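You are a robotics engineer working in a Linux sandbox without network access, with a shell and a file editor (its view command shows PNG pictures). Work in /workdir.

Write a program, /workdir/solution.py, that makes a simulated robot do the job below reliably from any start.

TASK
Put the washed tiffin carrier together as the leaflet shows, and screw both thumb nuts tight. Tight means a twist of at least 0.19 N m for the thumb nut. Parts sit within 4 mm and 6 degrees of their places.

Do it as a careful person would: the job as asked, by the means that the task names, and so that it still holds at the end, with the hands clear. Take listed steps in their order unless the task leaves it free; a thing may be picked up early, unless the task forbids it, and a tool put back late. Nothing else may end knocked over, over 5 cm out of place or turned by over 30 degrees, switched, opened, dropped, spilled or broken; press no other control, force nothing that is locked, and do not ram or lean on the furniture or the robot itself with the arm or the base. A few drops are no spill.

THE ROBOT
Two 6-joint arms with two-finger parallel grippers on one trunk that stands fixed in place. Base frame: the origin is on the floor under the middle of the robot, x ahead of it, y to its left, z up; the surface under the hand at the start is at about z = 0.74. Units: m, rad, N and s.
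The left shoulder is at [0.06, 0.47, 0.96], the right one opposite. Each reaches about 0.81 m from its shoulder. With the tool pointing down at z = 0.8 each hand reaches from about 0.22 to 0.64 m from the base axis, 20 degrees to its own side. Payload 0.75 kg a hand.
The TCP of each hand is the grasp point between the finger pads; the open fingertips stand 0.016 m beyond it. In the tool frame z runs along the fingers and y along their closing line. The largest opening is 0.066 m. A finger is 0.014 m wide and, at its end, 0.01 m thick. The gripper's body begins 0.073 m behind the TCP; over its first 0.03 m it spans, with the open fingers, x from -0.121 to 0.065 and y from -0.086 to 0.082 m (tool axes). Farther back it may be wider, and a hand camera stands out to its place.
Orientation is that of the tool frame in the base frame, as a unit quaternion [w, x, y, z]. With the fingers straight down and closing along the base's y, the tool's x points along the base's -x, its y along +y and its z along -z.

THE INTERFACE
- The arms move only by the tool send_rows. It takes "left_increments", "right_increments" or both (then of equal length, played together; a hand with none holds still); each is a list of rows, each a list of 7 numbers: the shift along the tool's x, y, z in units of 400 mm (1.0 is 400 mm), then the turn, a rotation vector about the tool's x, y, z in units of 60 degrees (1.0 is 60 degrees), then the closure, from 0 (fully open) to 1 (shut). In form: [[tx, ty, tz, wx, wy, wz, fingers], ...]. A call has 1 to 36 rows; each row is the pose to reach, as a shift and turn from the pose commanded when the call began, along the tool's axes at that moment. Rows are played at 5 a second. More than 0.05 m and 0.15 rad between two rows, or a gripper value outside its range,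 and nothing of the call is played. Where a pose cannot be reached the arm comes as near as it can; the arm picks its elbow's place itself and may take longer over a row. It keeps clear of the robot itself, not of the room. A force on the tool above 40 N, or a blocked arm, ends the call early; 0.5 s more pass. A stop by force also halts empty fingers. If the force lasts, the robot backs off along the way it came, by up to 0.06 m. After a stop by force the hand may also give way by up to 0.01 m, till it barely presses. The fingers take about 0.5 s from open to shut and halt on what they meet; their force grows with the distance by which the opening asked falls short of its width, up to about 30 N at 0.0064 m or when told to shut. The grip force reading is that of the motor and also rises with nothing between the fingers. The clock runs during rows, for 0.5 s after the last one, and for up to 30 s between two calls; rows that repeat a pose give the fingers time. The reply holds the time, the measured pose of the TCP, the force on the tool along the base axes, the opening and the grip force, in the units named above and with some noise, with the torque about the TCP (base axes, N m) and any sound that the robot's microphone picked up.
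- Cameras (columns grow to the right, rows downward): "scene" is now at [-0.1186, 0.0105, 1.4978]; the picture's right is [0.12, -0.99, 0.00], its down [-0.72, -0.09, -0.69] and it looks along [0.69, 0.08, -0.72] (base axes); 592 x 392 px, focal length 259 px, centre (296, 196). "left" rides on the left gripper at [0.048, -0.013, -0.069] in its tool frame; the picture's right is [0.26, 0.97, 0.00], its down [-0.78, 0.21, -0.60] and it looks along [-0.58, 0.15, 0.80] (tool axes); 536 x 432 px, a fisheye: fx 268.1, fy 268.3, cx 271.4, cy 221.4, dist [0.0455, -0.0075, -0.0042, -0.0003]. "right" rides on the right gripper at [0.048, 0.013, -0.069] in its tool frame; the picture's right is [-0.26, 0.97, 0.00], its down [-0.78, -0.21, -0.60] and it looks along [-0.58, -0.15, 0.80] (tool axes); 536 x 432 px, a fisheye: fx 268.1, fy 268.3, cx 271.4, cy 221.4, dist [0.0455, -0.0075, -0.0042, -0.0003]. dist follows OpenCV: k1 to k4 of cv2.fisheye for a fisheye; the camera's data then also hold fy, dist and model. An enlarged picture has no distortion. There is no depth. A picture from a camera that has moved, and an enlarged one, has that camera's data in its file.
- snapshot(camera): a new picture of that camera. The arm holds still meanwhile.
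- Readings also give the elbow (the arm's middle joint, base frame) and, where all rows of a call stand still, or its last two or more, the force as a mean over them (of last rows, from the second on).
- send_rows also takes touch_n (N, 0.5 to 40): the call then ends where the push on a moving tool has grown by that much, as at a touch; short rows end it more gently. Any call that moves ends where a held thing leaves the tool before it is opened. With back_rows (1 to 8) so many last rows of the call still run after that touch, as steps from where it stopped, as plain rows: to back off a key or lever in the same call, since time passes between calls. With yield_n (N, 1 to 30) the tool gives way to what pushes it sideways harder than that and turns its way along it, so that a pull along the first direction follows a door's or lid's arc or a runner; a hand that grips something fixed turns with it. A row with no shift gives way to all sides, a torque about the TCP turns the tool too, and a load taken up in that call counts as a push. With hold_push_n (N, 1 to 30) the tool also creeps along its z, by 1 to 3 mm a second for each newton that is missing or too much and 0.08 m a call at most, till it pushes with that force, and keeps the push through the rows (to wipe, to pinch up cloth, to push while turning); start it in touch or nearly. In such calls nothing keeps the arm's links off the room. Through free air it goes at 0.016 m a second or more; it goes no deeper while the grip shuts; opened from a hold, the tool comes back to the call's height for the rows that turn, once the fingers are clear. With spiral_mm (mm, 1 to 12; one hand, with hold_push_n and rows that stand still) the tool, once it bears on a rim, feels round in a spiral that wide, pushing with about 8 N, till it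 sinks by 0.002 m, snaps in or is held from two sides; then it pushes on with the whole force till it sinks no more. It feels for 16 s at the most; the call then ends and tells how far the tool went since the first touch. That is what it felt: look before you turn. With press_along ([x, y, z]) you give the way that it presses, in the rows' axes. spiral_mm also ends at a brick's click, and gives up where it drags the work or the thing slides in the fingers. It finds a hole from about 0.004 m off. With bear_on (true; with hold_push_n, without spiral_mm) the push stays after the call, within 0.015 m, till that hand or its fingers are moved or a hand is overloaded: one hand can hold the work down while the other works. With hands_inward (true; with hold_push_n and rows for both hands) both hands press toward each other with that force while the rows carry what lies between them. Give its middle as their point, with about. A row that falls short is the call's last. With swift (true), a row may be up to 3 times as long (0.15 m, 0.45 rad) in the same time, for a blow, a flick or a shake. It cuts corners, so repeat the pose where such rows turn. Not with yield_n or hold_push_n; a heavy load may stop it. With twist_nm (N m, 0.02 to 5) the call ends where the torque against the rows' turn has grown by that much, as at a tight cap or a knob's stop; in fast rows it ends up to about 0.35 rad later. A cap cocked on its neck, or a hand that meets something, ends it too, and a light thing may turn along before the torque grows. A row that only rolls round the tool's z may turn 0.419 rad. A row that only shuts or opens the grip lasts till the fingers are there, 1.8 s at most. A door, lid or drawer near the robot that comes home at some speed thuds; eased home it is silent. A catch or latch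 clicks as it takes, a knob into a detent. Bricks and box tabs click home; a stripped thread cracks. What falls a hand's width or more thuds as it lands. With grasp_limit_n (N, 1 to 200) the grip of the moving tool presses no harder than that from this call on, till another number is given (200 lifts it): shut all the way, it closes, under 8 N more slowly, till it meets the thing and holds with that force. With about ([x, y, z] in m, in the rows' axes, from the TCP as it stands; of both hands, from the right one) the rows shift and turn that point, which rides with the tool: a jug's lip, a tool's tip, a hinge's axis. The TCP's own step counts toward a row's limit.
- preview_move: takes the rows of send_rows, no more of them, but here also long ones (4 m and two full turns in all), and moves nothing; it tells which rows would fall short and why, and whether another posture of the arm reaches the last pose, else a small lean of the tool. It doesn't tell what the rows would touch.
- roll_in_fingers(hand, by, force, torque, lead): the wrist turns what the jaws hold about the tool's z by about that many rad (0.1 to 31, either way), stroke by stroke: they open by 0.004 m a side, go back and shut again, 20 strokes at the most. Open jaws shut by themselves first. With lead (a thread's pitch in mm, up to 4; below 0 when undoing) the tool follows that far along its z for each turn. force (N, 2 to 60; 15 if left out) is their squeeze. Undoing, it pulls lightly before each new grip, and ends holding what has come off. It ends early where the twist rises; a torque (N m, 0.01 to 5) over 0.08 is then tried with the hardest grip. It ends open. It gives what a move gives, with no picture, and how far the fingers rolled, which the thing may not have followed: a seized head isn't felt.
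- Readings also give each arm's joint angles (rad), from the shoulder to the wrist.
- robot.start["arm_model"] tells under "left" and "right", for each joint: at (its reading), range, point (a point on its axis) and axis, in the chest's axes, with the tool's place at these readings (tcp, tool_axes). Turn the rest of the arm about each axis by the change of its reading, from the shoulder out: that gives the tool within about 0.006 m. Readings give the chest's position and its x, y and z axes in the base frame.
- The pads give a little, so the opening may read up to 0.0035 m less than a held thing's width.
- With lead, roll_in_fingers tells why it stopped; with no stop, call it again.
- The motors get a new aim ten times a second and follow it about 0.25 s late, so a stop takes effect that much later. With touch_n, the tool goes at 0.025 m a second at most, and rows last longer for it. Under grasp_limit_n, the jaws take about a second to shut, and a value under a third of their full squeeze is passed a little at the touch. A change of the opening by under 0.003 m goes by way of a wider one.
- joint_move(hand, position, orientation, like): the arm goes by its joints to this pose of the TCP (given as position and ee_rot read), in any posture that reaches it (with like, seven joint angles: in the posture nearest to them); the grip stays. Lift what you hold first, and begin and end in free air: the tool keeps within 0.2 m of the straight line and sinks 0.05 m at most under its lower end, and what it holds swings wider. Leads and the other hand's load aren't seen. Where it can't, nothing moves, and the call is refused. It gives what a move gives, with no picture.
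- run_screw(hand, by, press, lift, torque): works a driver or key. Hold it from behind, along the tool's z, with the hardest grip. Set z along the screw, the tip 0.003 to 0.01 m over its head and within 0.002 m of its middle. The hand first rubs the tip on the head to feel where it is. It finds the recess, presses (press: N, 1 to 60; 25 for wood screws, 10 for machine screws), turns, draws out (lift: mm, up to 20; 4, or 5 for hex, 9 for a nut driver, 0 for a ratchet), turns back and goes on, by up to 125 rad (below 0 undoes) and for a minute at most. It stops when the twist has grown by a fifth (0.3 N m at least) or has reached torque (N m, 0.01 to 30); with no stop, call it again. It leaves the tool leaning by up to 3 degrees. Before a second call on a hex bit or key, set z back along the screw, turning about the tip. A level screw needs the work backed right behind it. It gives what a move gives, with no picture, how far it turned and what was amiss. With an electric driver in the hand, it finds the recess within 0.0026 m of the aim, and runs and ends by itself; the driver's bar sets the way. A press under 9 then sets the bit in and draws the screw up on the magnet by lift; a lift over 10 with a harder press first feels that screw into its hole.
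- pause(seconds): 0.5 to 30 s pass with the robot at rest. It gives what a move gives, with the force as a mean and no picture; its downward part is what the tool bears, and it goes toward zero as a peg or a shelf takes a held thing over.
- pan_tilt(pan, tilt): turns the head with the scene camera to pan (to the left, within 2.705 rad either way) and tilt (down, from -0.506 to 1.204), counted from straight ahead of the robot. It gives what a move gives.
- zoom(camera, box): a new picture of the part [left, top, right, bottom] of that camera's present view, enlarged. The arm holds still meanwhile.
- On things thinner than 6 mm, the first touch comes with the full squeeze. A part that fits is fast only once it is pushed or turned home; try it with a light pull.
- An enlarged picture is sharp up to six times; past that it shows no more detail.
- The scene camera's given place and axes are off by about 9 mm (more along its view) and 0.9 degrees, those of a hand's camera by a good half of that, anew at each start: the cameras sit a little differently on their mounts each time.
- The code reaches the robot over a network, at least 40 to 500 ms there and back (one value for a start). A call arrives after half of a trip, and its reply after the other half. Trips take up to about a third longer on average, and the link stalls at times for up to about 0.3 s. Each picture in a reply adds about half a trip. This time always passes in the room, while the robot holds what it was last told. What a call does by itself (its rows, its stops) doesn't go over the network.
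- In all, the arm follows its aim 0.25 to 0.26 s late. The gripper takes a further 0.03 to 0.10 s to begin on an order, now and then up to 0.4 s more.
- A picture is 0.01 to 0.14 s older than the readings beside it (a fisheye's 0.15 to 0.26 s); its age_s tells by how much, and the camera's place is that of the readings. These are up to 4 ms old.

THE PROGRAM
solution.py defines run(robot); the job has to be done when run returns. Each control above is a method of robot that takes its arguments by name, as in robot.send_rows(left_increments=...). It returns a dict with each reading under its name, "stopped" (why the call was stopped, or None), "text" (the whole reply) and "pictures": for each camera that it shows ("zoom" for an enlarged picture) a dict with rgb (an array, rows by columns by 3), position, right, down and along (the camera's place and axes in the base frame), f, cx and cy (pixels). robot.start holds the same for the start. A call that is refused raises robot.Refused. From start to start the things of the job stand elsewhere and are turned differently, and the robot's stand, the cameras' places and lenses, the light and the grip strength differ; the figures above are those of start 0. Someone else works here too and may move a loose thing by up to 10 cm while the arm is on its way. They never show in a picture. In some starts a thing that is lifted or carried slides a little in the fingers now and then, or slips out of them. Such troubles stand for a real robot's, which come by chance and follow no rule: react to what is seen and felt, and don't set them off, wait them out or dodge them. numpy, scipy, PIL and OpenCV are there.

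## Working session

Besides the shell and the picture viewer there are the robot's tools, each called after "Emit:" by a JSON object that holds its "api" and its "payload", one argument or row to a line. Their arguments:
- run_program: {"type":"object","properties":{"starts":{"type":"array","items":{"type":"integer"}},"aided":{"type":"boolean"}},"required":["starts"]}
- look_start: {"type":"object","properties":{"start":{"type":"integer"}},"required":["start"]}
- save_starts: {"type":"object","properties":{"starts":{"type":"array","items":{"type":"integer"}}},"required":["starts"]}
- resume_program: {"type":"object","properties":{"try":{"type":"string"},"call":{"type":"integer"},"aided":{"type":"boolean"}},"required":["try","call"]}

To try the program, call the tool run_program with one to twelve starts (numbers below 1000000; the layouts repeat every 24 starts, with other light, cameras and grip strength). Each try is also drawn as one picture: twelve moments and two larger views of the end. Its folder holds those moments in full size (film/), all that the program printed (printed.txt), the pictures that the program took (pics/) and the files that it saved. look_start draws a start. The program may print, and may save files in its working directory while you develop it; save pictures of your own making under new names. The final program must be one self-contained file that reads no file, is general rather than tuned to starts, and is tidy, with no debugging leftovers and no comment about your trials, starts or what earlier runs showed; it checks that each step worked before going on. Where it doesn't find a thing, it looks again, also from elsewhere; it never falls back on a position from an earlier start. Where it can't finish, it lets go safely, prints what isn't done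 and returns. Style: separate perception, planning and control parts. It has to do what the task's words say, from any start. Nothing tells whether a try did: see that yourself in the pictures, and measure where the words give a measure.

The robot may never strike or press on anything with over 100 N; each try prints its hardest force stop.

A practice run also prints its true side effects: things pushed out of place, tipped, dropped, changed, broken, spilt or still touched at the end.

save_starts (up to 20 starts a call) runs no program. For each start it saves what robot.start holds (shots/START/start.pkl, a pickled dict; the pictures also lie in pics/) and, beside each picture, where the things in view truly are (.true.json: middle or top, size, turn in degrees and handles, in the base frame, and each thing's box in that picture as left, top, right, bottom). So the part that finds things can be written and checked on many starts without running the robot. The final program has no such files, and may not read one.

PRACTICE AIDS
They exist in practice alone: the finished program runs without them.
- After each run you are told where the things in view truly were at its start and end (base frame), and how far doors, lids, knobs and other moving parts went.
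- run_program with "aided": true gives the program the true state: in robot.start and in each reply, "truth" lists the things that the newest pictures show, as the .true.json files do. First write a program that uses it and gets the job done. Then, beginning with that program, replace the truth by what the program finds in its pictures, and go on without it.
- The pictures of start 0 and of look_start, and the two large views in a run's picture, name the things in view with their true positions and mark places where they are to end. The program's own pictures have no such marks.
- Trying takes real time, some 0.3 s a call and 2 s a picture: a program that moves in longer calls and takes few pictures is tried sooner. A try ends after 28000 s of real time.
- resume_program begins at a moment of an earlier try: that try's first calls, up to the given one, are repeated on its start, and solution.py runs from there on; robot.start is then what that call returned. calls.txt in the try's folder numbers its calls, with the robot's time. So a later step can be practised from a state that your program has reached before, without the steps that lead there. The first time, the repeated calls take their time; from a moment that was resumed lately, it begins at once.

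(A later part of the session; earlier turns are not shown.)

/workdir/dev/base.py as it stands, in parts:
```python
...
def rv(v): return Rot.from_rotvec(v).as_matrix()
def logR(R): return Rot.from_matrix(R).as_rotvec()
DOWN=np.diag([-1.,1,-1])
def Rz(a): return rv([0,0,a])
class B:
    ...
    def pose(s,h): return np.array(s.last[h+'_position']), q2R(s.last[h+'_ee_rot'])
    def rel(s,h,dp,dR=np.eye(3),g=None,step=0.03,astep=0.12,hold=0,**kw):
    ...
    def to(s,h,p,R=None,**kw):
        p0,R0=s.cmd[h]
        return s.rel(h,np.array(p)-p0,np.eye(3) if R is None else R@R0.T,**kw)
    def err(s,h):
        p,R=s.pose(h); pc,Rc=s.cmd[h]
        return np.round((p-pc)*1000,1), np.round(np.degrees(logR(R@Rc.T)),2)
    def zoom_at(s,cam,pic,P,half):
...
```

```bash
cd /workdir && head -80 runs/005_start18/printed.txt; ls runs/005_start18/pics | head -20; ls runs/005_start18/pics | wc -l; python3 -c "
import cv2,glob,numpy as np
fs=sorted(glob.glob('runs/005_start18/pics/*zoom*.png'))
ims=[cv2.imread(f) for f in fs]
cv2.imwrite('tmp/a.png',np.clip(255*(np.hstack(ims)/255.)**0.6,0,255).astype('uint8'))
"
```

```text
/workdir/runs/005_start18 ['.link', 'solution.py', 'printed.txt', 'pics']
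time_s: 2.4
left_position: [0.4015, 0.585, 0.9522]
left_ee_rot: [-0.014, -0.001, 1.0, -0.004]
left_force: [0.0, 0.0, -0.5]
left_wrist_torque: [0.01, 0.06, 0.0]
left_gripper_width: 0.066
left_finger_force: 0.1
left_joint angles: [-0.325, 0.082, 0.0, 1.836, 0.0, 1.251, -0.323]
left_elbow: [0.1401, 0.497, 1.2551]
right_position: [0.3292, -0.2014, 0.9966]
right_ee_rot: [-0.002, -0.002, 1.0, -0.004]
right_force: [-4.3, -4.1, -2.3]
right_wrist_torque: [0.04, -0.01, 0.06]
right_gripper_width: 0.0659
right_finger_force: 0.1
right_joint angles: [0.785, 0.096, 0.0, 1.667, -0.003, 1.391, 0.782]
right_elbow: [0.1248, -0.4067, 1.2514]
right joints allow a turn about the tool's z of: [2.269, -3.84]
chest position: [-0.0001, 0.0001, 0.9603]
chest axes: [[1.0, 0.0, 0.0], [0.0, 1.0, 0.0], [0.0, 0.0, 1.0]]
head pan, tilt: [-0.269, 0.895] [] 1.6227192878723145 (array([-0.8, -1.4, -3.4]), array([-0.46,  0.23,  0.23]))
2.3919951915740967 (array([ 0.8, -1.7, -2.4]), array([-0.89, -0.08, -0.81])) [0.787, 0.098, 0.0, 1.66, -0.012, 1.395, -0.768]
2.782989263534546 (array([ 0.5, -1.3, -2.4]), array([-0.8 ,  0.  , -0.69])) [0.787, 0.098, 0.0, 1.66, -0.01, 1.395, -2.332]
0 1 1.36 16.5 [ 0.332 -0.2    1.   ] [0.3308, -0.2009, 0.9981] [-1.2 -0.9 -1.9] [-0.73 -0.08  0.49] [-1.5, -1.3, -0.9]
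0 1 0.92 17.6 [ 0.334 -0.2    1.   ] [0.3313, -0.2011, 0.9983] [-2.7 -1.1 -1.7] [-0.73 -0.08  0.4 ] [-3.7, -4.0, -2.3]
0 1 0.91 18.7 [ 0.336 -0.2    1.   ] [0.3328, -0.2007, 0.9978] [-3.2 -0.7 -2.2] [-0.73 -0.08  0.32] [-4.0, -3.6, -1.5]
0 1 0.85 19.8 [ 0.338 -0.2    1.   ] [0.3344, -0.2013, 0.998] [-3.6 -1.3 -2. ] [-0.73 -0.08  0.16] [-3.9, -3.7, -2.8]
0 1 0.75 20.9 [ 0.34 -0.2   1.  ] [0.337, -0.2011, 0.9986] [-3.  -1.1 -1.4] [-0.73 -0.08  0.16] [-4.1, -3.7, -2.9]
0 1 1.25 22.0 [ 0.342 -0.2    1.   ] [0.3393, -0.2008, 0.9988] [-2.7 -0.8 -1.2] [-0.73 -0.08  0.16] [-3.6, -4.0, -2.1]
0 -1 0.93 23.1 [ 0.34 -0.2   1.  ] [0.3397, -0.2006, 0.999] [-0.3 -0.6 -1. ] [-0.73 -0.08  0.16] [-2.1, -2.4, -0.8]
0 -1 0.89 24.3 [ 0.338 -0.2    1.   ] [0.3398, -0.2006, 0.999] [ 1.8 -0.6 -1. ] [-0.73 -0.08  0.16] [0.9, 0.3, 1.0]
0 -1 0.92 25.4 [ 0.336 -0.2    1.   ] [0.3394, -0.2001, 0.999] [ 3.4 -0.1 -1. ] [-0.73 -0.08  0.16] [3.0, 1.5, 0.5]
0 -1 0.92 26.5 [ 0.334 -0.2    1.   ] [0.3372, -0.1995, 0.9973] [ 3.2  0.5 -2.7] [-0.81  0.    0.16] [3.7, 3.7, 1.8]
0 -1 1.32 27.6 [ 0.332 -0.2    1.   ] [0.3354, -0.2012, 0.9961] [ 3.4 -1.2 -3.9] [-1.05  0.24  0.16] [5.2, 3.3, 1.6]
0 -1 1.06 28.8 [ 0.33 -0.2   1.  ] [0.3329, -0.2006, 0.9958] [ 2.9 -0.6 -4.2] [-1.05  0.24  0.32] [4.7, 4.8, 0.7]
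0 -1 1.19 29.9 [ 0.328 -0.2    1.   ] [0.3317, -0.2003, 0.996] [ 3.7 -0.3 -4. ] [-0.89  0.24  0.32] [4.1, 4.2, 0.9]
0 -1 1.11 31.0 [ 0.326 -0.2    1.   ] [0.3293, -0.2018, 0.9961] [ 3.3 -1.8 -3.9] [-0.89  0.24  0.32] [4.0, 4.0, 1.3]
0 -1 0.86 32.1 [ 0.324 -0.2    1.   ] [0.3269, -0.2012, 0.996] [ 2.9 -1.2 -4. ] [-0.89  0.08  0.32] [4.5, 3.7, 0.5]
0 -1 1.39 33.3 [ 0.322 -0.2    1.   ] [0.3245, -0.2015, 0.9962] [ 2.5 -1.5 -3.8] [-0.89  0.24  0.16] [3.8, 3.8, 2.1]
0 -1 1.0 34.4 [ 0.32 -0.2   1.  ] [0.3223, -0.201, 0.9966] [ 2.3 -1.  -3.4] [-0.89  0.08  0.16] [4.6, 4.8, 0.7]
0 -1 0.95 35.5 [ 0.318 -0.2    1.   ] [0.3207, -0.2003, 0.9963] [ 2.7 -0.3 -3.7] [-0.89  0.08  0.16] [4.8, 4.5, 1.3]
0 1 1.14 36.6 [ 0.32 -0.2   1.  ] [0.3206, -0.2002, 0.9963] [ 0.6 -0.2 -3.7] [-0.89  0.08  0.16] [1.3, 0.7, 0.3]
0 1 0.97 37.7 [ 0.322 -0.2    1.   ] [0.3205, -0.2004, 0.9964] [-1.5 -0.4 -3.6] [-0.89  0.08  0.16] [-0.8, -0.2, -0.9]
0 1 1.36 39.0 [ 0.324 -0.2    1.   ] [0.3212, -0.2013, 0.9967] [-2.8 -1.3 -3.3] [-1.05  0.24  0.16] [-1.5, -1.2, -3.0]
0 1 0.87 40.2 [ 0.326 -0.2    1.   ] [0.3227, -0.2017, 0.9975] [-3.3 -1.7 -2.5] [-0.81  0.16  0.16] [-4.0, -3.0, -1.6]
0 1 0.99 41.3 [ 0.328 -0.2    1.   ] [0.3245, -0.202, 0.9988] [-3.5 -2.  -1.2] [-0.73 -0.08  0.16] [-3.9, -3.9, -1.7]
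0 1 1.01 42.4 [ 0.33 -0.2   1.  ] [0.3266, -0.2013, 0.9991] [-3.4 -1.3 -0.9] [-0.73 -0.08  0.16] [-3.5, -3.5, -1.7]
1 1 1.04 43.5 [ 0.33  -0.198  1.   ] [0.3281, -0.1997, 0.9982] [-1.9 -1.7 -1.8] [-0.73 -0.08  0.16] [-4.6, -3.6, -2.0]
1 1 1.5 44.6 [ 0.33  -0.196  1.   ] [0.3292, -0.1987, 0.998] [-0.8 -2.7 -2. ] [-0.73 -0.08  0.16] [-4.5, -4.8, -3.2]
1 1 1.03 45.8 [ 0.33  -0.194  1.   ] [0.3302, -0.1977, 0.9986] [ 0.2 -3.7 -1.4] [-0.65  0.    0.16] [-3.8, -4.3, -2.5]
1 1 0.98 46.9 [ 0.33  -0.192  1.   ] [0.3305, -0.1956, 0.9984] [ 0.5 -3.6 -1.6] [-0.73 -0.08  0.16] [-3.3, -4.5, -2.2]
1 1 1.03 48.0 [ 0.33 -0.19  1.  ] [0.3302, -0.1942, 0.9989] [ 0.2 -4.2 -1.1] [-0.73 -0.08  0.16] [-3.2, -3.8, -2.2]
1 1 1.05 49.1 [ 0.33  -0.188  1.   ] [0.3305, -0.1919, 0.9986] [ 0.5 -3.9 -1.4] [-0.73 -0.08  0.16] [-4.1, -4.9, -2.3]
1 -1 1.45 50.2 [ 0.33 -0.19  1.  ] [0.3306, -0.1918, 0.9987] [ 0.6 -1.8 -1.3] [-0.73 -0.08  0.16] [-1.7, -0.9, -0.8]
1 -1 0.99 51.3 [ 0.33  -0.192  1.   ] [0.3306, -0.1917, 0.9987] [ 0.6  0.3 -1.3] [-0.73 -0.08  0.16] [-0.1, 1.2, 1.0]
1 -1 1.04 52.5 [ 0.33  -0.194  1.   ] [0.331, -0.1921, 0.9983] [ 1.   1.9 -1.7] [-0.73 -0.08  0.16] [3.8, 3.8, 1.4]
1 -1 1.03 53.6 [ 0.33  -0.196  1.   ] [0.3311, -0.1947, 0.9966] [ 1.1  1.3 -3.4] [-0.89  0.24  0.16] [3.7, 4.8, 1.1]
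1 -1 1.05 54.7 [ 0.33  -0.198  1.   ] [0.3312, -0.1965, 0.9956] [ 1.2  1.5 -4.4] [-0.89  0.24  0.16] [5.0, 5.6, 1.2]
1 -1 1.49 55.8 [ 0.33 -0.2   1.  ] [0.3305, -0.1976, 0.9956] [ 0.5  2.4 -4.4] [-0.89  0.24  0.32] [4.3, 4.5, 1.8]
1 -1 0.96 56.9 [ 0.33  -0.202  1.   ] [0.3302, -0.1997, 0.9957] [ 0.2  2.3 -4.3] [-0.89  0.24  0.32] [3.9, 4.6, 0.7]
1 -1 1.05 58.1 [ 0.33  -0.204  1.   ] [0.3307, -0.2013, 0.9958] [ 0.7  2.7 -4.2] [-0.89  0.24  0.16] [4.3, 4.9, 0.8]
1 -1 1.13 59.2 [ 0.33  -0.206  1.   ] [0.3307, -0.2038, 0.9961] [ 0.7  2.2 -3.9] [-0.89  0.24  0.16] [4.1, 4.9, 1.1]
1 -1 1.09 60.3 [ 0.33  -0.208  1.   ] [0.3305, -0.2061, 0.9964] [ 0.5  1.9 -3.6] [-0.89  0.24  0.16] [3.1, 5.9, 1.4]
1 -1 1.31 61.4 [ 0.33 -0.21  1.  ] [0.3306, -0.2079, 0.996] [ 0.6  2.1 -4. ] [-0.89  0.24  0.16] [4.8, 4.4, 0.8]
1 -1 0.83 62.5 [ 0.33  -0.212  1.   ] [0.3309, -0.2096, 0.9958] [ 0.9  2.4 -4.2] [-0.89  0.24  0.16] [4.6, 3.9, 0.0]
1 1 1.06 63.6 [ 0.33 -0.21  1.  ] [0.3311, -0.21, 0.9959] [ 1.1  0.  -4.1] [-0.89  0.24  0.16] [1.7, 1.3, -1.5]
1 1 0.89 64.7 [ 0.33  -0.208  1.   ] [0.331, -0.21, 0.996] [ 1. -2. -4.] [-0.89  0.24  0.16] [-0.4, -1.4, -1.8]
1 1 0.94 65.8 [ 0.33  -0.206  1.   ] [0.33, -0.2091, 0.9961] [ 0.  -3.1 -3.9] [-0.89  0.24  0.16] [-2.1, -2.2, -1.8]
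1 1 1.38 67.0 [ 0.33  -0.204  1.   ] [0.3295, -0.2086, 0.9963] [-0.5 -4.6 -3.7] [-0.89  0.24  0.16] [-2.8, -2.3, -2.1]
1 1 0.9 68.1 [ 0.33  -0.202  1.   ] [0.3291, -0.2061, 0.9984] [-0.9 -4.1 -1.6] [-0.65  0.    0.16] [-1.1, -4.4, -2.3]
1 1 0.85 69.2 [ 0.33 -0.2   1.  ] [0.3292, -0.2037, 0.999] [-0.8 -3.7 -1. ] [-0.73 -0.08  0.32] [-3.9, -3.2, -1.8]
2 1 0.79 70.4 [ 0.33  -0.2    1.002] [0.3294, -0.2034, 0.9999] [-0.6 -3.4 -2.1] [-0.73 -0.08  0.32] [-4.2, -3.8, -1.6]
2 1 0.9 71.5 [ 0.33  -0.2    1.004] [0.3297, -0.2033, 1.0014] [-0.3 -3.3 -2.6] [-0.65  0.    0.32] [-4.0, -4.2, -2.4]
2 1 1.4 72.6 [ 0.33  -0.2    1.006] [0.3292, -0.2035, 1.0033] [-0.8 -3.5 -2.7] [-0.89  0.08  0.32] [-3.5, -4.0, -2.2]
2 1 1.12 73.8 [ 0.33  -0.2    1.008] [0.329, -0.2037, 1.0043] [-1.  -3.7 -3.7] [-0.89  0.24  0.32] [-1.3, -3.5, -1.8]
2 1 1.2 74.9 [ 0.33 -0.2   1.01] [0.3293, -0.2035, 1.0052] [-0.7 -3.5 -4.8] [-0.89  0.24  0.32] [-4.0, -3.2, -1.5]
2 1 0.93 76.0 [ 0.33  -0.2    1.012] [0.3293, -0.2033, 1.0072] [-0.7 -3.3 -4.8] [-0.97  0.16  0.32] [-3.3, -3.4, -2.0]
2 -1 0.9 77.1 [ 0.33 -0.2   1.01] [0.3294, -0.2031, 1.0075] [-0.6 -3.1 -2.5] [-0.89  0.24  0.32] [-2.6, -3.9, -1.1]
2 -1 1.17 78.2 [ 0.33  -0.2    1.008] [0.3302, -0.2024, 1.0076] [ 0.2 -2.4 -0.4] [-0.73 -0.08  0.32] [-0.5, -0.5, -0.8]
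000_left.json
000_left.png
000_right.json
000_right.png
000_scene.json
000_scene.png
002_zoom.json
002_zoom.png
005_zoom.json
005_zoom.png
007_zoom.json
007_zoom.png
12
```

View /workdir/tmp/a.png

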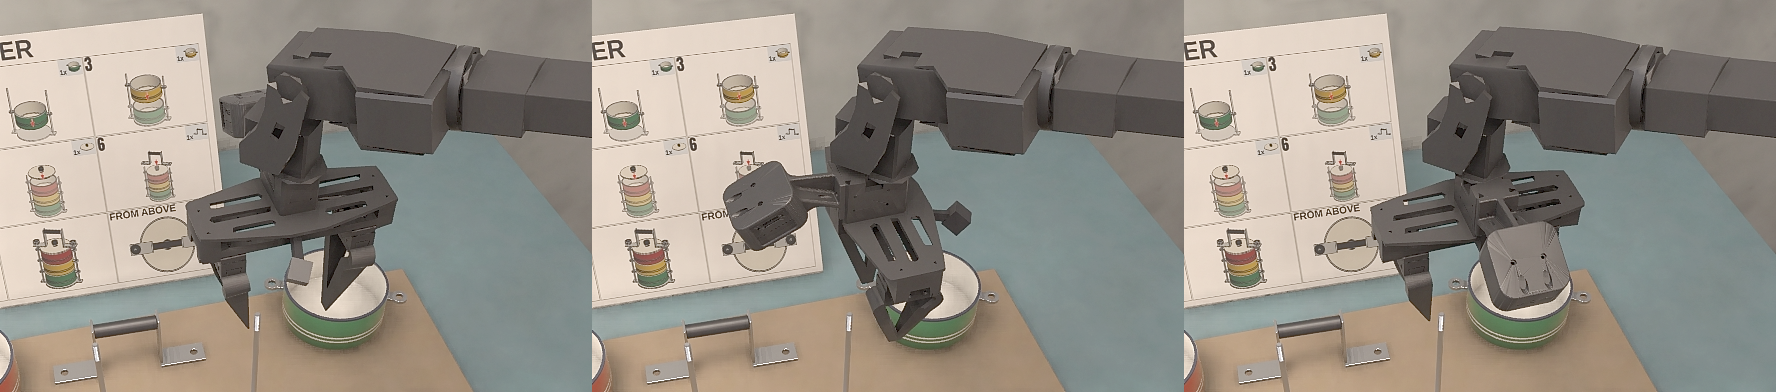

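```bash
cd /workdir && cat > dev/kin.py <<'EOF'
import numpy as np
from base import *
class Kin:
    """Product of exponentials from arm_model + analytic wrist split."""
    def __init__(s,m,chest=(0,0,0.96)):
        idx=[i for i,r in enumerate(m['range']) if r[1]>r[0]]
        s.idx=idx
        s.at=np.array(m['at'])[idx]; s.rng=np.array(m['range'])[idx]
        s.pt=np.array(m['point'])[idx]+chest; s.ax=np.array(m['axis'])[idx]
        s.ax/=np.linalg.norm(s.ax,axis=1)[:,None]
        s.p0=np.array(m['tcp'])+chest
        u,_,vt=np.linalg.svd(np.array(m['tool_axes']).T); s.R0=u@vt
    def fk(s,q,jac=False):
        R=np.eye(3); t=np.zeros(3); A=[];P=[]
        for a,p,d in zip(s.ax,s.pt,np.array(q)-s.at):
            A.append(R@a); P.append(R@p+t)
            r=rv(a*d); t=t+R@(p-r@p); R=R@r
        p=R@s.p0+t; Rt=R@s.R0
        if not jac: return p,Rt
        J=np.array([np.r_[np.cross(a,p-c),a] for a,c in zip(A,P)]).T
        return p,Rt,J
    def ik(s,p,R,q0):
        q=np.array(q0,float)
        for i in range(60):
            pp,RR,J=s.fk(q,True); e=np.r_[p-pp,logR(R@RR.T)]
            if np.abs(e).max()<1e-6: break
            d=np.linalg.solve(J.T@J+1e-5*np.eye(6),J.T@e); q+=d*min(1,0.4/np.abs(d).max())
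        return q,np.abs(e).max()
EOF
cat > solution.py <<'EOF'
import sys,os; sys.path.insert(0,'/workdir/dev')
from base import *
from kin import *
def run(robot):
    b=B(robot); K=Kin(robot.start['arm_model']['right'])
    T={}
    for t in robot.start['truth']: T.setdefault(t['name'],[]).append(t)
    sc=robot.start['pictures']['scene']
    def chk():
        q=np.array(b.last['right_joint angles'])[K.idx]; p,R=K.fk(q); pm,Rm=b.pose('right')
        print('fk err',np.round((p-pm)*1000,1),np.round(np.degrees(logR(R@Rm.T)),2),q, b.err('right'))
    def look(P,half=45):
        r=robot.snapshot(camera='right'); pic=r['pictures']['right']
        for x in P: b.zoom_at('right',pic,x,half)
    for P in ([0.382,-0.12+0.072,0.93],[0.382,-0.12+0.072,0.76],[0.382,-0.12-0.072,0.76],[0.51,-0.088+0.06,0.76],[0.51,-0.088,0.81]):
        b.zoom_at('scene',sc,P,(49,32))
    # low side views
    def aim(eye,tgt,roll=0):
        z=np.array(tgt)-eye; z/=np.linalg.norm(z); x=np.cross([0,0,-1.],z); x/=np.linalg.norm(x); y=np.cross(z,x)
        Rc=np.c_[x,y,z]@Rz(roll)
        M=np.array([[-0.26,0.97,0],[-0.78,-0.21,-0.6],[-0.58,-0.15,0.8]]).T
        u,_,vt=np.linalg.svd(M); M=u@vt
        R=Rc@M.T; return np.array(eye)-R@[0.048,0.013,-0.069],R
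    b.to('right',[0.3,-0.3,0.95],DOWN); chk()
    b.to('right',[0.29,-0.25,0.80],DOWN); chk(); look([[0.234,-0.239,0.758]])
    b.to('right',[0.24,-0.24,0.795],DOWN); chk(); look([[0.234,-0.239,0.758]],70)
    b.to('right',[0.24,-0.24,0.86],DOWN); 
    b.to('right',[0.26,-0.38,0.82],DOWN); chk(); look([[0.315,-0.38,0.77]],70)
    b.to('right',[0.26,-0.38,0.86],DOWN);
    b.to('right',[0.49,-0.28,0.84],DOWN); chk(); look([[0.52+0.072*np.cos(1.152),-0.337+0.072*np.sin(1.152),0.795]],60)
    b.to('right',[0.40,-0.28,0.97],DOWN); 
    b.to('right',[0.385,-0.192,0.96],DOWN); chk(); look([[0.381,-0.192,0.925]],60)
    b.to('right',[0.48,-0.25,0.96],DOWN)
    b.to('right',[0.50,-0.17,0.85],rv([0.3,0,0])@DOWN); chk(); look([[0.506,-0.16,0.755],[0.51,-0.12,0.8]],70)
    b.to('right',[0.48,-0.25,0.97],DOWN)
    # drag the frame by a rod
    b.to('right',[0.381,-0.192,0.97],DOWN)
    b.to('right',[0.381,-0.192,0.91],DOWN); 
    r=b.rel('right',[0,0,0],g=1,hold=5); print(r['text'])
    look([])
    r=robot.pause(seconds=1); print(r['right_force'],r['right_wrist_torque'])
    r=b.rel('right',[0,0,0.03],step=0.005); print(r['text'])
    r=robot.snapshot(camera='scene'); print([t for t in r['truth'] if 'frame' in t['name']])
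    r=b.rel('right',[0.0,-0.09,0.0],step=0.01); print(r['right_force'],r['right_wrist_torque'])
    r=b.rel('right',[0.0,0.0,-0.05],step=0.005,touch_n=5); print(r['text'], r['stopped'], b.err('right'))
    r=b.rel('right',[0,0,0],g=0,hold=3); print(r['right_position'],r['right_force'])
    r=b.rel('right',[0,0,0.08]); print(r['right_position'],r['right_force'],b.err('right'))
EOF
```

```text
(no output)
```

Emit:
{"api": "run_program", "payload": {
  "starts": [18],
  "aided": true
}}

```text
start 18: the program ran to its end; ended at 53 s after 41 calls; force stops 0; side effects: none; picture: runs/006_start18/film.png
truly, at the start (base frame, m): carrier frame middle [0.382, -0.12, 0.841], turned -91.0 degrees; food tin middle [0.52, -0.337, 0.777], turned 66.0 degrees; food tin middle [0.284, 0.14, 0.777], turned -132.0 degrees; food tin middle [0.516, 0.094, 0.777], turned -173.0 degrees; tin lid middle [0.315, -0.38, 0.766], turned -87.0 degrees; carrying handle middle [0.51, -0.088, 0.786], turned -93.0 degrees; thumb nut middle [0.234, -0.239, 0.758], turned -109.0 degrees; thumb nut middle [0.253, -0.158, 0.758], turned -124.0 degrees; steamer pot middle [0.322, 0.884, 0.827], turned -123.0 degrees; brown draining board middle [0.402, -0.12, 0.745], turned -91.0 degrees
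truly, at the end (base frame, m): carrier frame middle [0.38, -0.208, 0.841], turned -93.0 degrees; food tin middle [0.52, -0.337, 0.777], turned 66.0 degrees; food tin middle [0.284, 0.14, 0.777], turned -132.0 degrees; food tin middle [0.516, 0.094, 0.777], turned -173.0 degrees; tin lid middle [0.315, -0.38, 0.766], turned -87.0 degrees; carrying handle middle [0.51, -0.088, 0.786], turned -93.0 degrees; thumb nut middle [0.234, -0.239, 0.758], turned -109.0 degrees; thumb nut middle [0.253, -0.158, 0.758], turned -124.0 degrees; brown draining board middle [0.402, -0.12, 0.745], turned -91.0 degrees; steamer pot middle [0.322, 0.884, 0.827], turned -123.0 degrees
es: [[1.0, 0.0, 0.0], [0.0, 1.0, 0.0], [0.0, 0.0, 1.0]]
head pan, tilt: [-0.269, 0.895]
[0.5, -1.7, 4.5] [0.12, -0.07, 0.03]
time_s: 43.5
left_position: [0.4018, 0.5854, 0.9525]
left_ee_rot: [-0.014, -0.001, 1.0, -0.005]
left_force: [-0.4, 0.2, -0.6]
left_wrist_torque: [0.03, 0.02, 0.03]
left_gripper_width: 0.066
left_finger_force: 0.0
left_joint angles: [-0.325, 0.084, 0.0, 1.834, 0.0, 1.253, -0.325]
left_elbow: [0.1401, 0.497, 1.2551]
right_position: [0.3792, -0.1974, 0.9243]
right_ee_rot: [-0.013, 0.0, 1.0, -0.017]
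right_force: [0.4, 0.7, -7.5]
right_wrist_torque: [-0.17, -0.02, 0.02]
right_gripper_width: 0.0051
right_finger_force: 31.8
right_joint angles: [0.71, 0.305, 0.0, 1.62, -0.009, 1.258, 0.712]
right_elbow: [0.1692, -0.373, 1.2274]
right joints allow a turn about the tool's z of: [2.269, -3.665]
chest position: [-0.0001, 0.0001, 0.9603]
chest axes: [[1.0, 0.0, 0.0], [0.0, 1.0, 0.0], [0.0, 0.0, 1.0]]
head pan, tilt: [-0.269, 0.895]
[{'name': 'carrier frame', 'centre': [0.377, -0.124, 0.852], 'size': [0.168, 0.128, 0.181], 'yaw': -93.0, 'tilt': 3, 'foot_top_z': [0.757, 0.948]}]
[5.2, 3.7, -4.0] [-0.29, 0.05, -0.02]
time_s: 49.4
left_position: [0.4018, 0.5854, 0.9525]
left_ee_rot: [-0.014, -0.001, 1.0, -0.005]
left_force: [0.2, -0.6, 0.2]
left_wrist_torque: [0.03, 0.01, 0.01]
left_gripper_width: 0.066
left_finger_force: 0.0
left_joint angles: [-0.325, 0.084, 0.0, 1.834, 0.0, 1.253, -0.325]
left_elbow: [0.1401, 0.497, 1.2551]
right_position: [0.3819, -0.283, 0.9101]
right_ee_rot: [0.003, 0.002, 1.0, 0.0]
right_force: [-1.5, 0.3, -1.8]
right_wrist_torque: [0.27, -0.36, -0.05]
right_gripper_width: 0.0051
right_finger_force: 32.2
right_joint angles: [0.527, 0.154, 0.0, 1.894, -0.002, 1.093, 0.531]
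right_elbow: [0.1503, -0.4132, 1.245]
right joints allow a turn about the tool's z of: [2.443, -3.491]
chest position: [-0.0001, 0.0001, 0.9603]
chest axes: [[1.0, 0.0, 0.0], [0.0, 1.0, 0.0], [0.0, 0.0, 1.0]]
head pan, tilt: [-0.269, 0.895]
stopped in row 8 (right hand): the force on the tool changed by as much as was asked; the commanded pose now lies on the row's line, as far along as the tool got stopped in row 8 (right hand): the force on the tool changed by as much as was asked; the commanded pose now lies on the row's line, as far along as the tool got (array([ 0.9, -1. , 20.1]), array([ 0.  , -0.34, -0.23]))
[0.3802, -0.2842, 0.9105] [-1.4, -0.8, -0.7]
[0.3809, -0.2839, 0.9828] [0.0, 0.0, -3.8] (array([-0.1, -1.9, 12.8]), array([-0.8 ,  0.8 , -0.23]))
```

```bash
cd /workdir && grep "fk err" runs/006_start18/printed.txt; cat > dev/mont.py <<'EOF'
import cv2,glob,numpy as np,sys
def mont(fs,out,cols=3,w=592,gamma=1.0):
    ims=[]
    for f in fs:
        im=cv2.imread(f) if isinstance(f,str) else f.copy()
        im=cv2.resize(im,(w,int(im.shape[0]*w/im.shape[1])),interpolation=cv2.INTER_AREA)
        if gamma!=1: im=(255*(im/255.)**gamma).astype('uint8')
        if isinstance(f,str): cv2.putText(im,f.split('/')[-1][:-4],(4,14),0,0.5,(0,255,255),1)
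        ims.append(im)
    h=max(i.shape[0] for i in ims)
    ims=[np.pad(i,((0,h-i.shape[0]),(0,0),(0,0))) for i in ims]
    while len(ims)%cols: ims.append(ims[0]*0)
    cv2.imwrite(out,np.vstack([np.hstack(ims[i:i+cols]) for i in range(0,len(ims),cols)]))
if __name__=='__main__':
    mont(sys.argv[4:],sys.argv[1],int(sys.argv[2]),int(sys.argv[3]))
EOF
ls runs/006_start18/pics/*.png | xargs -n1 basename | tr '\n' ' '; python3 dev/mont.py tmp/a.png 3 592 $(ls runs/006_start18/pics/*.png | sed -n 4,8p);  python3 dev/mont.py tmp/b.png 4 480 $(ls runs/006_start18/pics/*.png | sed -n 9,22p)
```

```text
fk err [0.4 0.1 0. ] [ 0.04  0.   -0.04] [ 0.614 -0.124  2.103 -0.003  1.168  0.613] (array([ 2.2,  0.2, -3.8]), array([-0.34,  0.11,  0.11]))
fk err [-0.5  0.  -0.3] [0.   0.01 0.11] [ 0.756  0.248  2.215 -0.01   0.672  0.761] (array([ 5. , -0.7,  3.2]), array([ 0.  , -0.57,  0.  ]))
fk err [-0.2 -0.5 -0.2] [-0.05 -0.    0.02] [ 0.894  0.227  2.32  -0.016  0.604  0.904] (array([ 4.4, -3.2, -4.1]), array([-0.69, -0.11,  0.11]))
fk err [0.2 0.1 0.1] [ 0.04  0.04 -0.1 ] [ 0.412 -0.045  2.548 -0.005  0.635  0.417] (array([ 6.8, -0.3,  1.7]), array([-0.11, -0.34,  0.  ]))
fk err [ 0.1 -0.1 -0. ] [ 0.15 -0.07  0.04] [ 0.422  0.541  1.536 -0.003  1.072  0.422] (array([-4.3,  0.7,  1.3]), array([-0.46,  0.34,  0.  ]))
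fk err [-0.3  0.2 -0.5] [-0.1   0.07 -0.04] [ 0.707  0.262  1.557 -0.005  1.332  0.702] (array([-1.5, -3.4,  1.4]), array([-0.46,  0.11,  0.34]))
fk err [-0.4  0.2 -0.4] [-0.06 -0.01  0.11] [0.501 0.637 1.339 0.293 1.033 0.37 ] (array([ 2.7, -1.5,  6.6]), array([-0.39, -0.52, -0.43]))
000_left.png 000_right.png 000_scene.png 001_zoom.png 002_zoom.png 003_zoom.png 004_zoom.png 005_zoom.png 009_right.png 010_zoom.png 012_right.png 013_zoom.png 017_right.png 018_zoom.png 022_right.png 023_zoom.png 027_right.png 028_zoom.png 032_right.png 033_zoom.png 034_zoom.png 040_right.png 044_scene.png 
```

View /workdir/tmp/a.png

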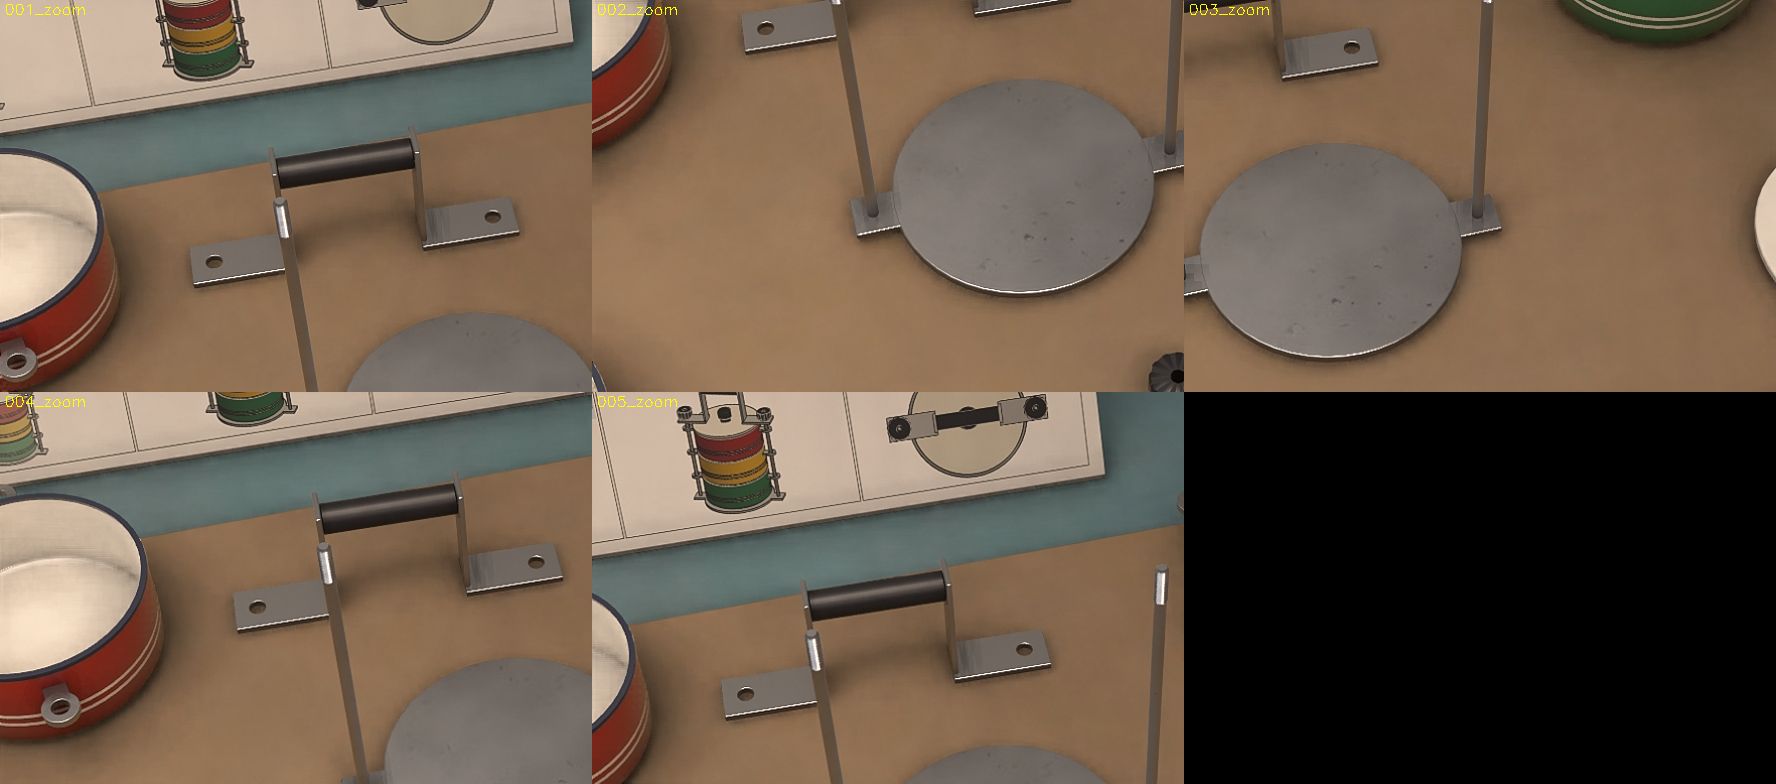

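View /workdir/tmp/b.png

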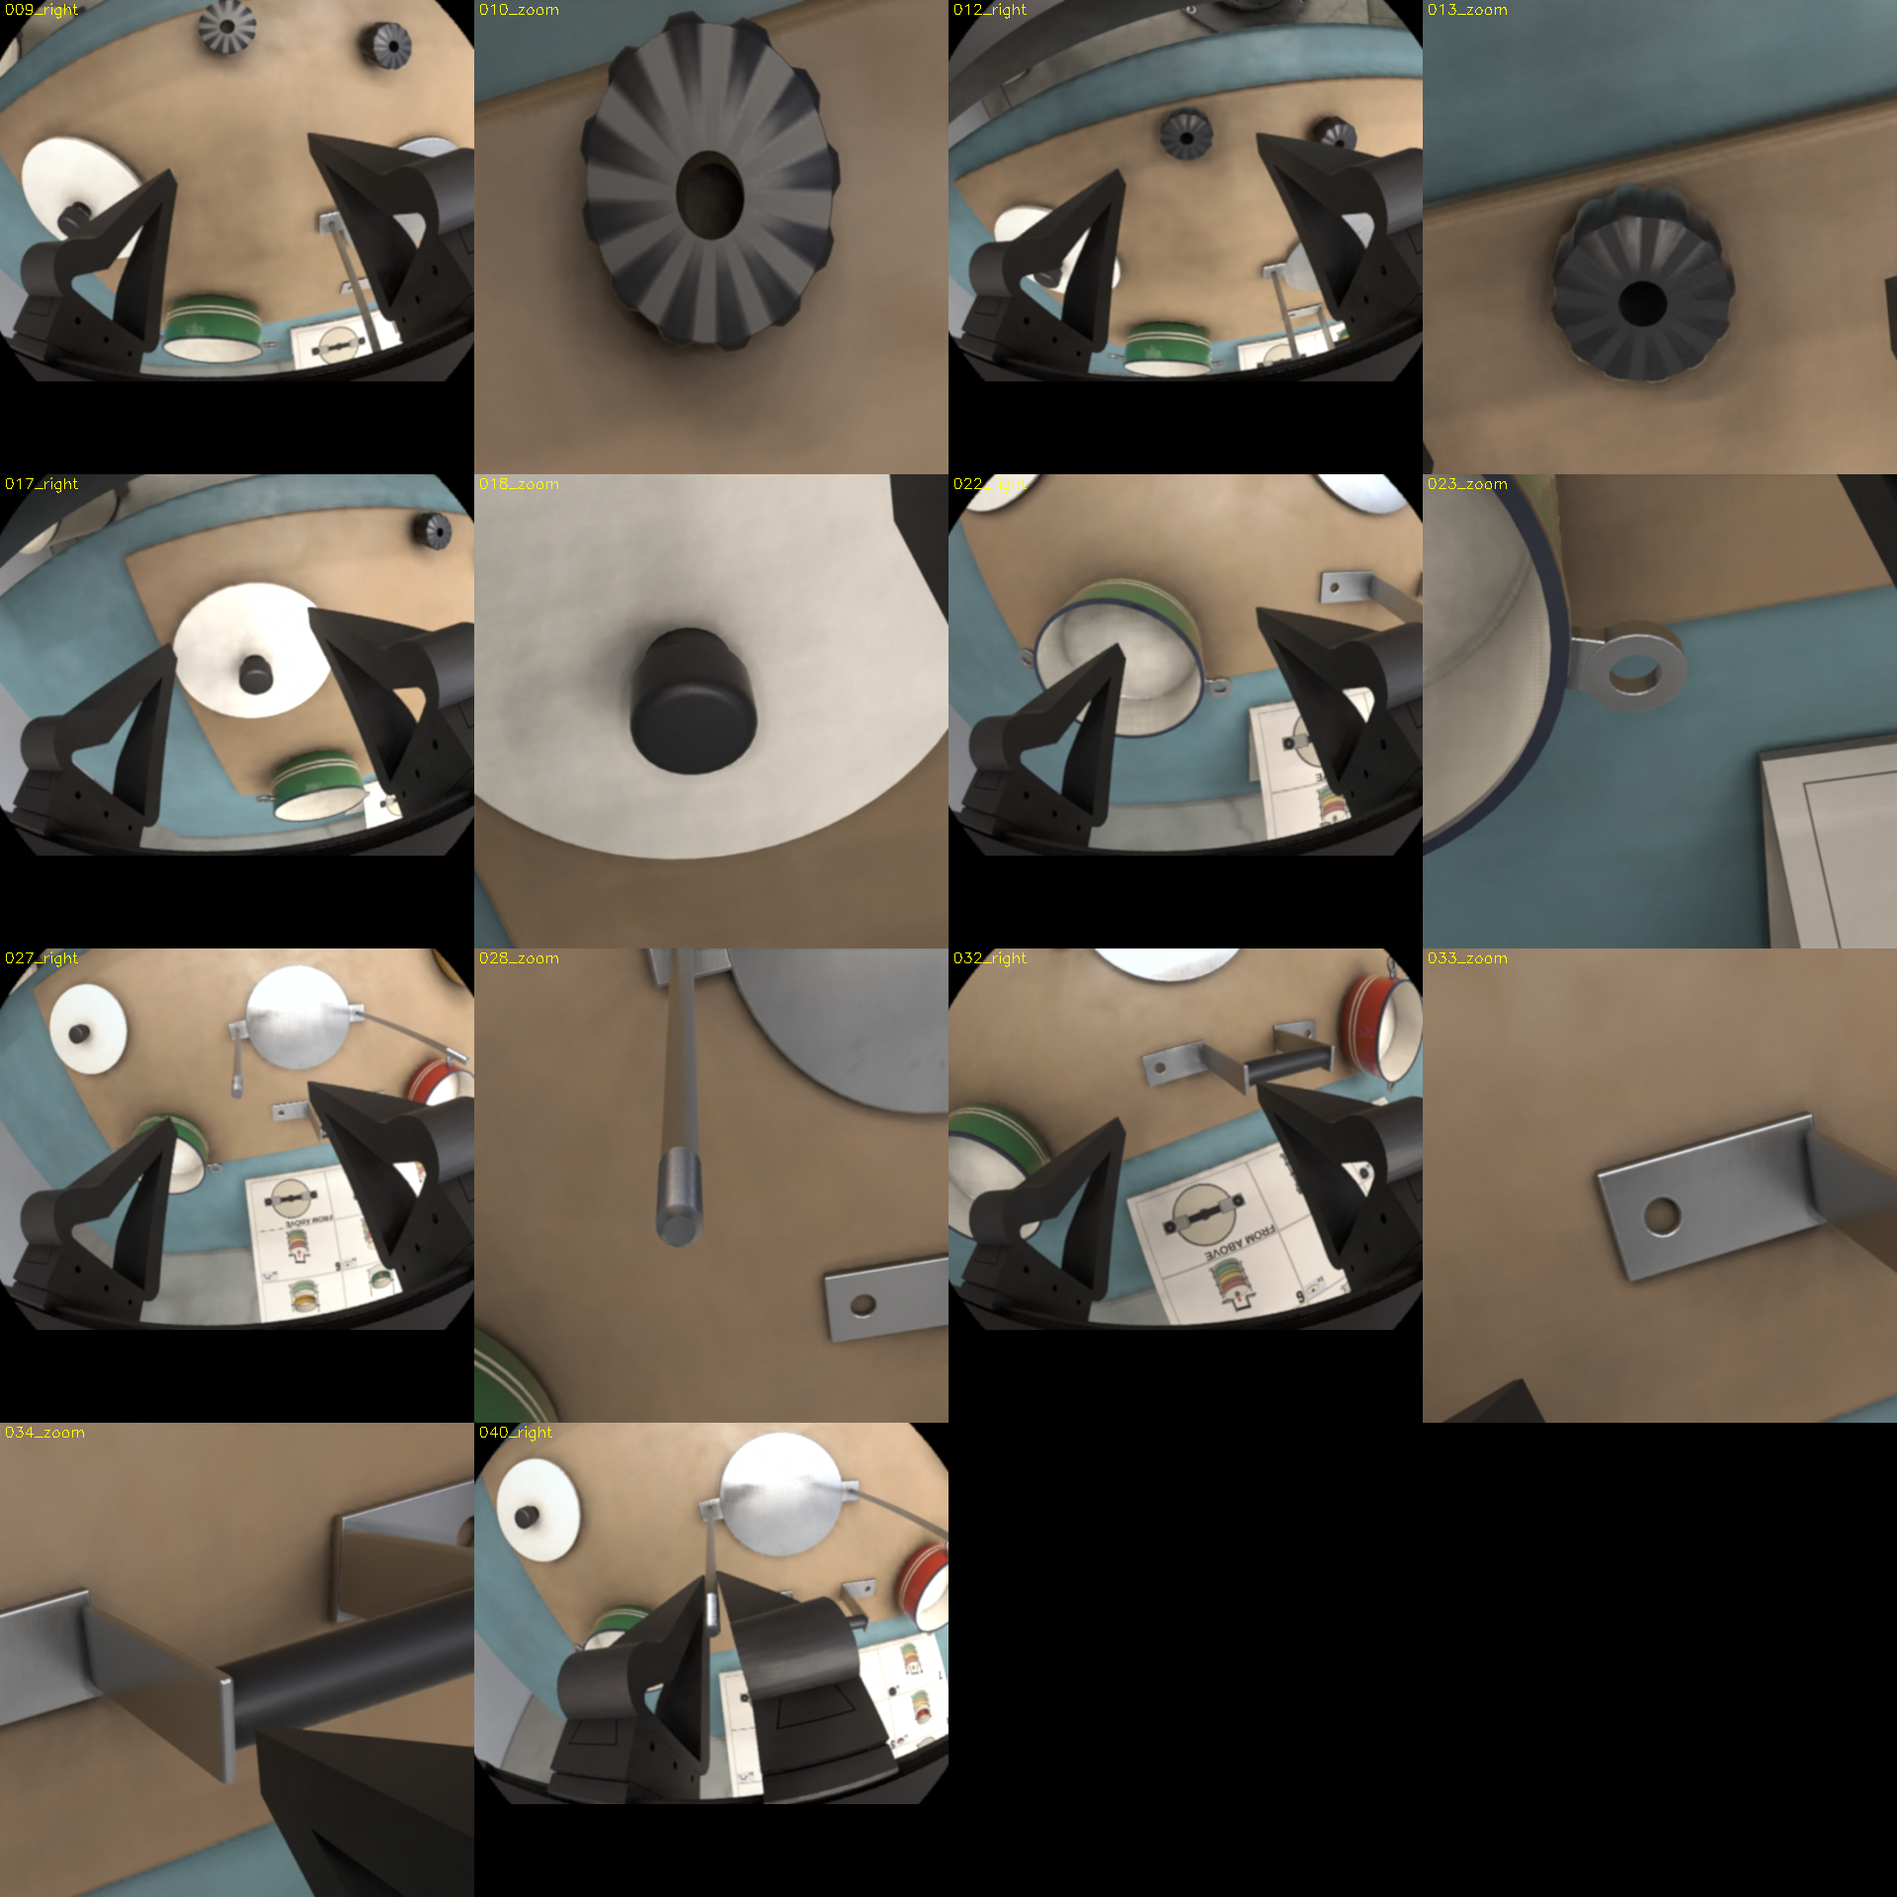

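```bash
cd /workdir
cat > dev/p1_geometry.py <<'EOF'
import cv2
import numpy as np
from scipy.spatial.transform import Rotation

# ======================================================================================
# Rigid-body helpers. A pose is a 4 x 4 matrix; lengths are in m and angles in rad.
# ======================================================================================

MM = 0.001
DEG = np.pi / 180
EX, EY, EZ = np.eye(3)


def rot(vector):
    return Rotation.from_rotvec(vector).as_matrix()


def rotvec(matrix):
    return Rotation.from_matrix(matrix[:3, :3]).as_rotvec()


def pose(position=(0, 0, 0), rotation=np.eye(3)):
    result = np.eye(4)
    result[:3, :3], result[:3, 3] = rotation, position
    return result


def upright(x, y, z, yaw=0.0):
    return pose((x, y, z), rot(EZ * yaw))


def inverse(p):
    return pose(-p[:3, :3].T @ p[:3, 3], p[:3, :3].T)


def apply(p, points):
    return np.asarray(points) @ p[:3, :3].T + p[:3, 3]


def shifted(p, shift):
    return pose(p[:3, 3] + shift, p[:3, :3])


def nudged(p, step):
    """The pose shifted by step[:3] and turned about its own origin by step[3:], in base axes."""
    return pose(p[:3, 3] + step[:3], rot(step[3:]) @ p[:3, :3])


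def difference(a, b):
    """The step that nudges pose b into pose a."""
    return np.r_[a[:3, 3] - b[:3, 3], rotvec(a[:3, :3] @ b[:3, :3].T)]


def blend(a, b, share):
    return nudged(a, share * difference(b, a))


def orthonormal(matrix):
    u, _, vt = np.linalg.svd(matrix)
    return u @ vt


def unit(v):
    return v / (np.linalg.norm(v, axis=-1, keepdims=True) + 1e-12)


def norm(v):
    return float(np.linalg.norm(v))


def yaw_of(p):
    return float(np.arctan2(p[1, 0], p[0, 0]))


def tilt_of(p):
    return float(np.arccos(np.clip(p[2, 2], -1, 1)))


def wrap(angle, period=2 * np.pi):
    return (angle + period / 2) % period - period / 2


def heading(angle):
    return np.array([np.cos(angle), np.sin(angle), 0.0])
EOF
cat > dev/meas.py <<'EOF'
import json,cv2,numpy as np
def load(f):
    d=json.load(open(f[:-4]+'.json')); d['rgb']=cv2.imread(f)[:,:,::-1].copy()
    for k in ('position','right','down','along','dist'):
        if k in d: d[k]=np.array(d[k])
    return d
def crop(f,x,y,w,h,s,out,gamma=1):
    im=cv2.imread(f)[y:y+h,x:x+w]; im=cv2.resize(im,None,fx=s,fy=s,interpolation=cv2.INTER_CUBIC)
    im=(255*(im/255.)**gamma).astype('uint8')
    if out: cv2.imwrite(out,im)
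    return im
EOF
cat > solution.py <<'EOF'
import sys,os; sys.path.insert(0,'/workdir/dev')
from base import *
from kin import *
def run(robot):
    b=B(robot)
    def look(P,half=45):
        r=robot.snapshot(camera='right'); pic=r['pictures']['right']
        for x,h in P: b.zoom_at('right',pic,x,h)
    # side views with the camera low above the board; camera on the lower side
    R=rv([-1.0,0,0])@Rz(-np.pi/2)@DOWN
    print(R)
    R=rv([0.9,0,0])@Rz(np.pi/2)@DOWN
    print(R)
    b.to('right',[0.40,-0.30,0.95],DOWN)
    b.to('right',[0.40,-0.29,0.90],R); print(b.err('right'),b.last['right_joint angles'])
    b.to('right',[0.40,-0.27,0.83],R); print(b.err('right'),b.last['right_joint angles'])
    look([([0.381,-0.192,0.76],50),([0.506,-0.15,0.78],70)])
    R=rv([0,-0.6,0])@DOWN
    b.to('right',[0.40,-0.30,0.90],DOWN)
    b.to('right',[0.42,-0.32,0.80],R); print(b.err('right'),b.last['right_joint angles'])
    look([([0.52,-0.337,0.78],110),([0.52-0.072*np.cos(1.152),-0.337-0.072*np.sin(1.152),0.795],50)])
    b.to('right',[0.40,-0.30,0.90],DOWN)
    R=rv([0,0.5,0])@Rz(np.pi-0.01)@DOWN
    b.to('right',[0.42,-0.36,0.88],R); print(b.err('right'),b.last['right_joint angles'])
    b.to('right',[0.41,-0.36,0.79],R); print(b.err('right'),b.last['right_joint angles'])
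    look([([0.315,-0.38,0.765],100),([0.234,-0.239,0.758],45),([0.315,-0.38,0.765],45)])
    b.to('right',[0.42,-0.36,0.88],R)
    b.to('right',[0.40,-0.30,0.90],Rz(np.pi/2)@DOWN)
    b.to('right',[0.42,-0.30,1.0],DOWN)
    b.to('right',[0.43,-0.12,0.99],DOWN)
    look([([0.51,-0.088,0.78],100),([0.382,-0.12,0.76],100)])
    b.to('right',[0.42,-0.30,1.0],DOWN)
    b.to('right',[0.53,-0.33,0.90],DOWN)
    look([([0.52,-0.337,0.80],130)])
    for g in (0.5,1.0):
        b.rel('right',[0,0,0],g=g,hold=4); print(b.last['right_gripper_width']); look([])
    r=robot.zoom(camera='right',box=[200,110,340,250])
EOF
```

```text
(no output)
```

Emit:
{"api": "run_program", "payload": {
  "starts": [18]
}}

```text
start 18: the program ran to its end; ended at 55 s after 34 calls; force stops 0; side effects: none; picture: runs/007_start18/film.png
truly, at the start (base frame, m): carrier frame middle [0.382, -0.12, 0.841], turned -91.0 degrees; food tin middle [0.52, -0.337, 0.777], turned 66.0 degrees; food tin middle [0.284, 0.14, 0.777], turned -132.0 degrees; food tin middle [0.516, 0.094, 0.777], turned -173.0 degrees; tin lid middle [0.315, -0.38, 0.766], turned -87.0 degrees; carrying handle middle [0.51, -0.088, 0.786], turned -93.0 degrees; thumb nut middle [0.234, -0.239, 0.758], turned -109.0 degrees; thumb nut middle [0.253, -0.158, 0.758], turned -124.0 degrees; steamer pot middle [0.322, 0.884, 0.827], turned -123.0 degrees; brown draining board middle [0.402, -0.12, 0.745], turned -91.0 degrees
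truly, at the end (base frame, m): carrier frame middle [0.382, -0.12, 0.841], turned -91.0 degrees; food tin middle [0.52, -0.337, 0.777], turned 66.0 degrees; food tin middle [0.284, 0.14, 0.777], turned -132.0 degrees; food tin middle [0.516, 0.094, 0.777], turned -173.0 degrees; tin lid middle [0.383, -0.309, 0.766], turned -83.0 degrees; carrying handle middle [0.51, -0.088, 0.786], turned -93.0 degrees; thumb nut middle [0.234, -0.239, 0.758], turned -109.0 degrees; thumb nut middle [0.253, -0.158, 0.758], turned -124.0 degrees; brown draining board middle [0.402, -0.12, 0.745], turned -91.0 degrees; steamer pot middle [0.322, 0.884, 0.827], turned -123.0 degrees; tiffin carrier leaflet middle [0.738, -0.038, 0.873], turned -93.0 degrees
[[-2.22044605e-16  1.00000000e+00  0.00000000e+00]
 [ 5.40302306e-01  1.19971212e-16 -8.41470985e-01]
 [-8.41470985e-01 -1.86844092e-16 -5.40302306e-01]]
[[-2.22044605e-16 -1.00000000e+00  0.00000000e+00]
 [-6.21609968e-01  1.38025140e-16  7.83326910e-01]
 [-7.83326910e-01  1.73933514e-16 -6.21609968e-01]]
(array([-2.1,  2. ,  0.9]), array([-0.39,  0.14, -0.11])) [0.079, 0.232, 0.0, 2.124, 1.094, 1.065, -2.201]
(array([ 4. , -2.6,  5.6]), array([ 0.01, -0.69, -0.24])) [0.119, 0.422, 0.0, 2.129, 1.246, 0.958, -2.417]
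(array([ 7.7, -2.5,  6.2]), array([ 0.35, -0.79, -0.73])) [0.529, 0.293, 0.0, 2.328, -1.651, 0.295, 2.114]
(array([-0.8, -1.3,  2.1]), array([-0.23,  0.17, -0.55])) [0.234, 0.518, 0.0, 1.517, 0.112, 1.597, -2.915]
(array([ 4.4, -1.9,  5.4]), array([-0.26, -0.63, -0.19])) [0.237, 0.653, 0.0, 1.606, 0.112, 1.361, -2.939]
0.0332
0.0001
```

```bash
cd /workdir && python3 dev/mont.py tmp/b.png 5 390 $(ls runs/007_start18/pics/*.png | sed -n 4,30p)
```

```text
(no output)
```

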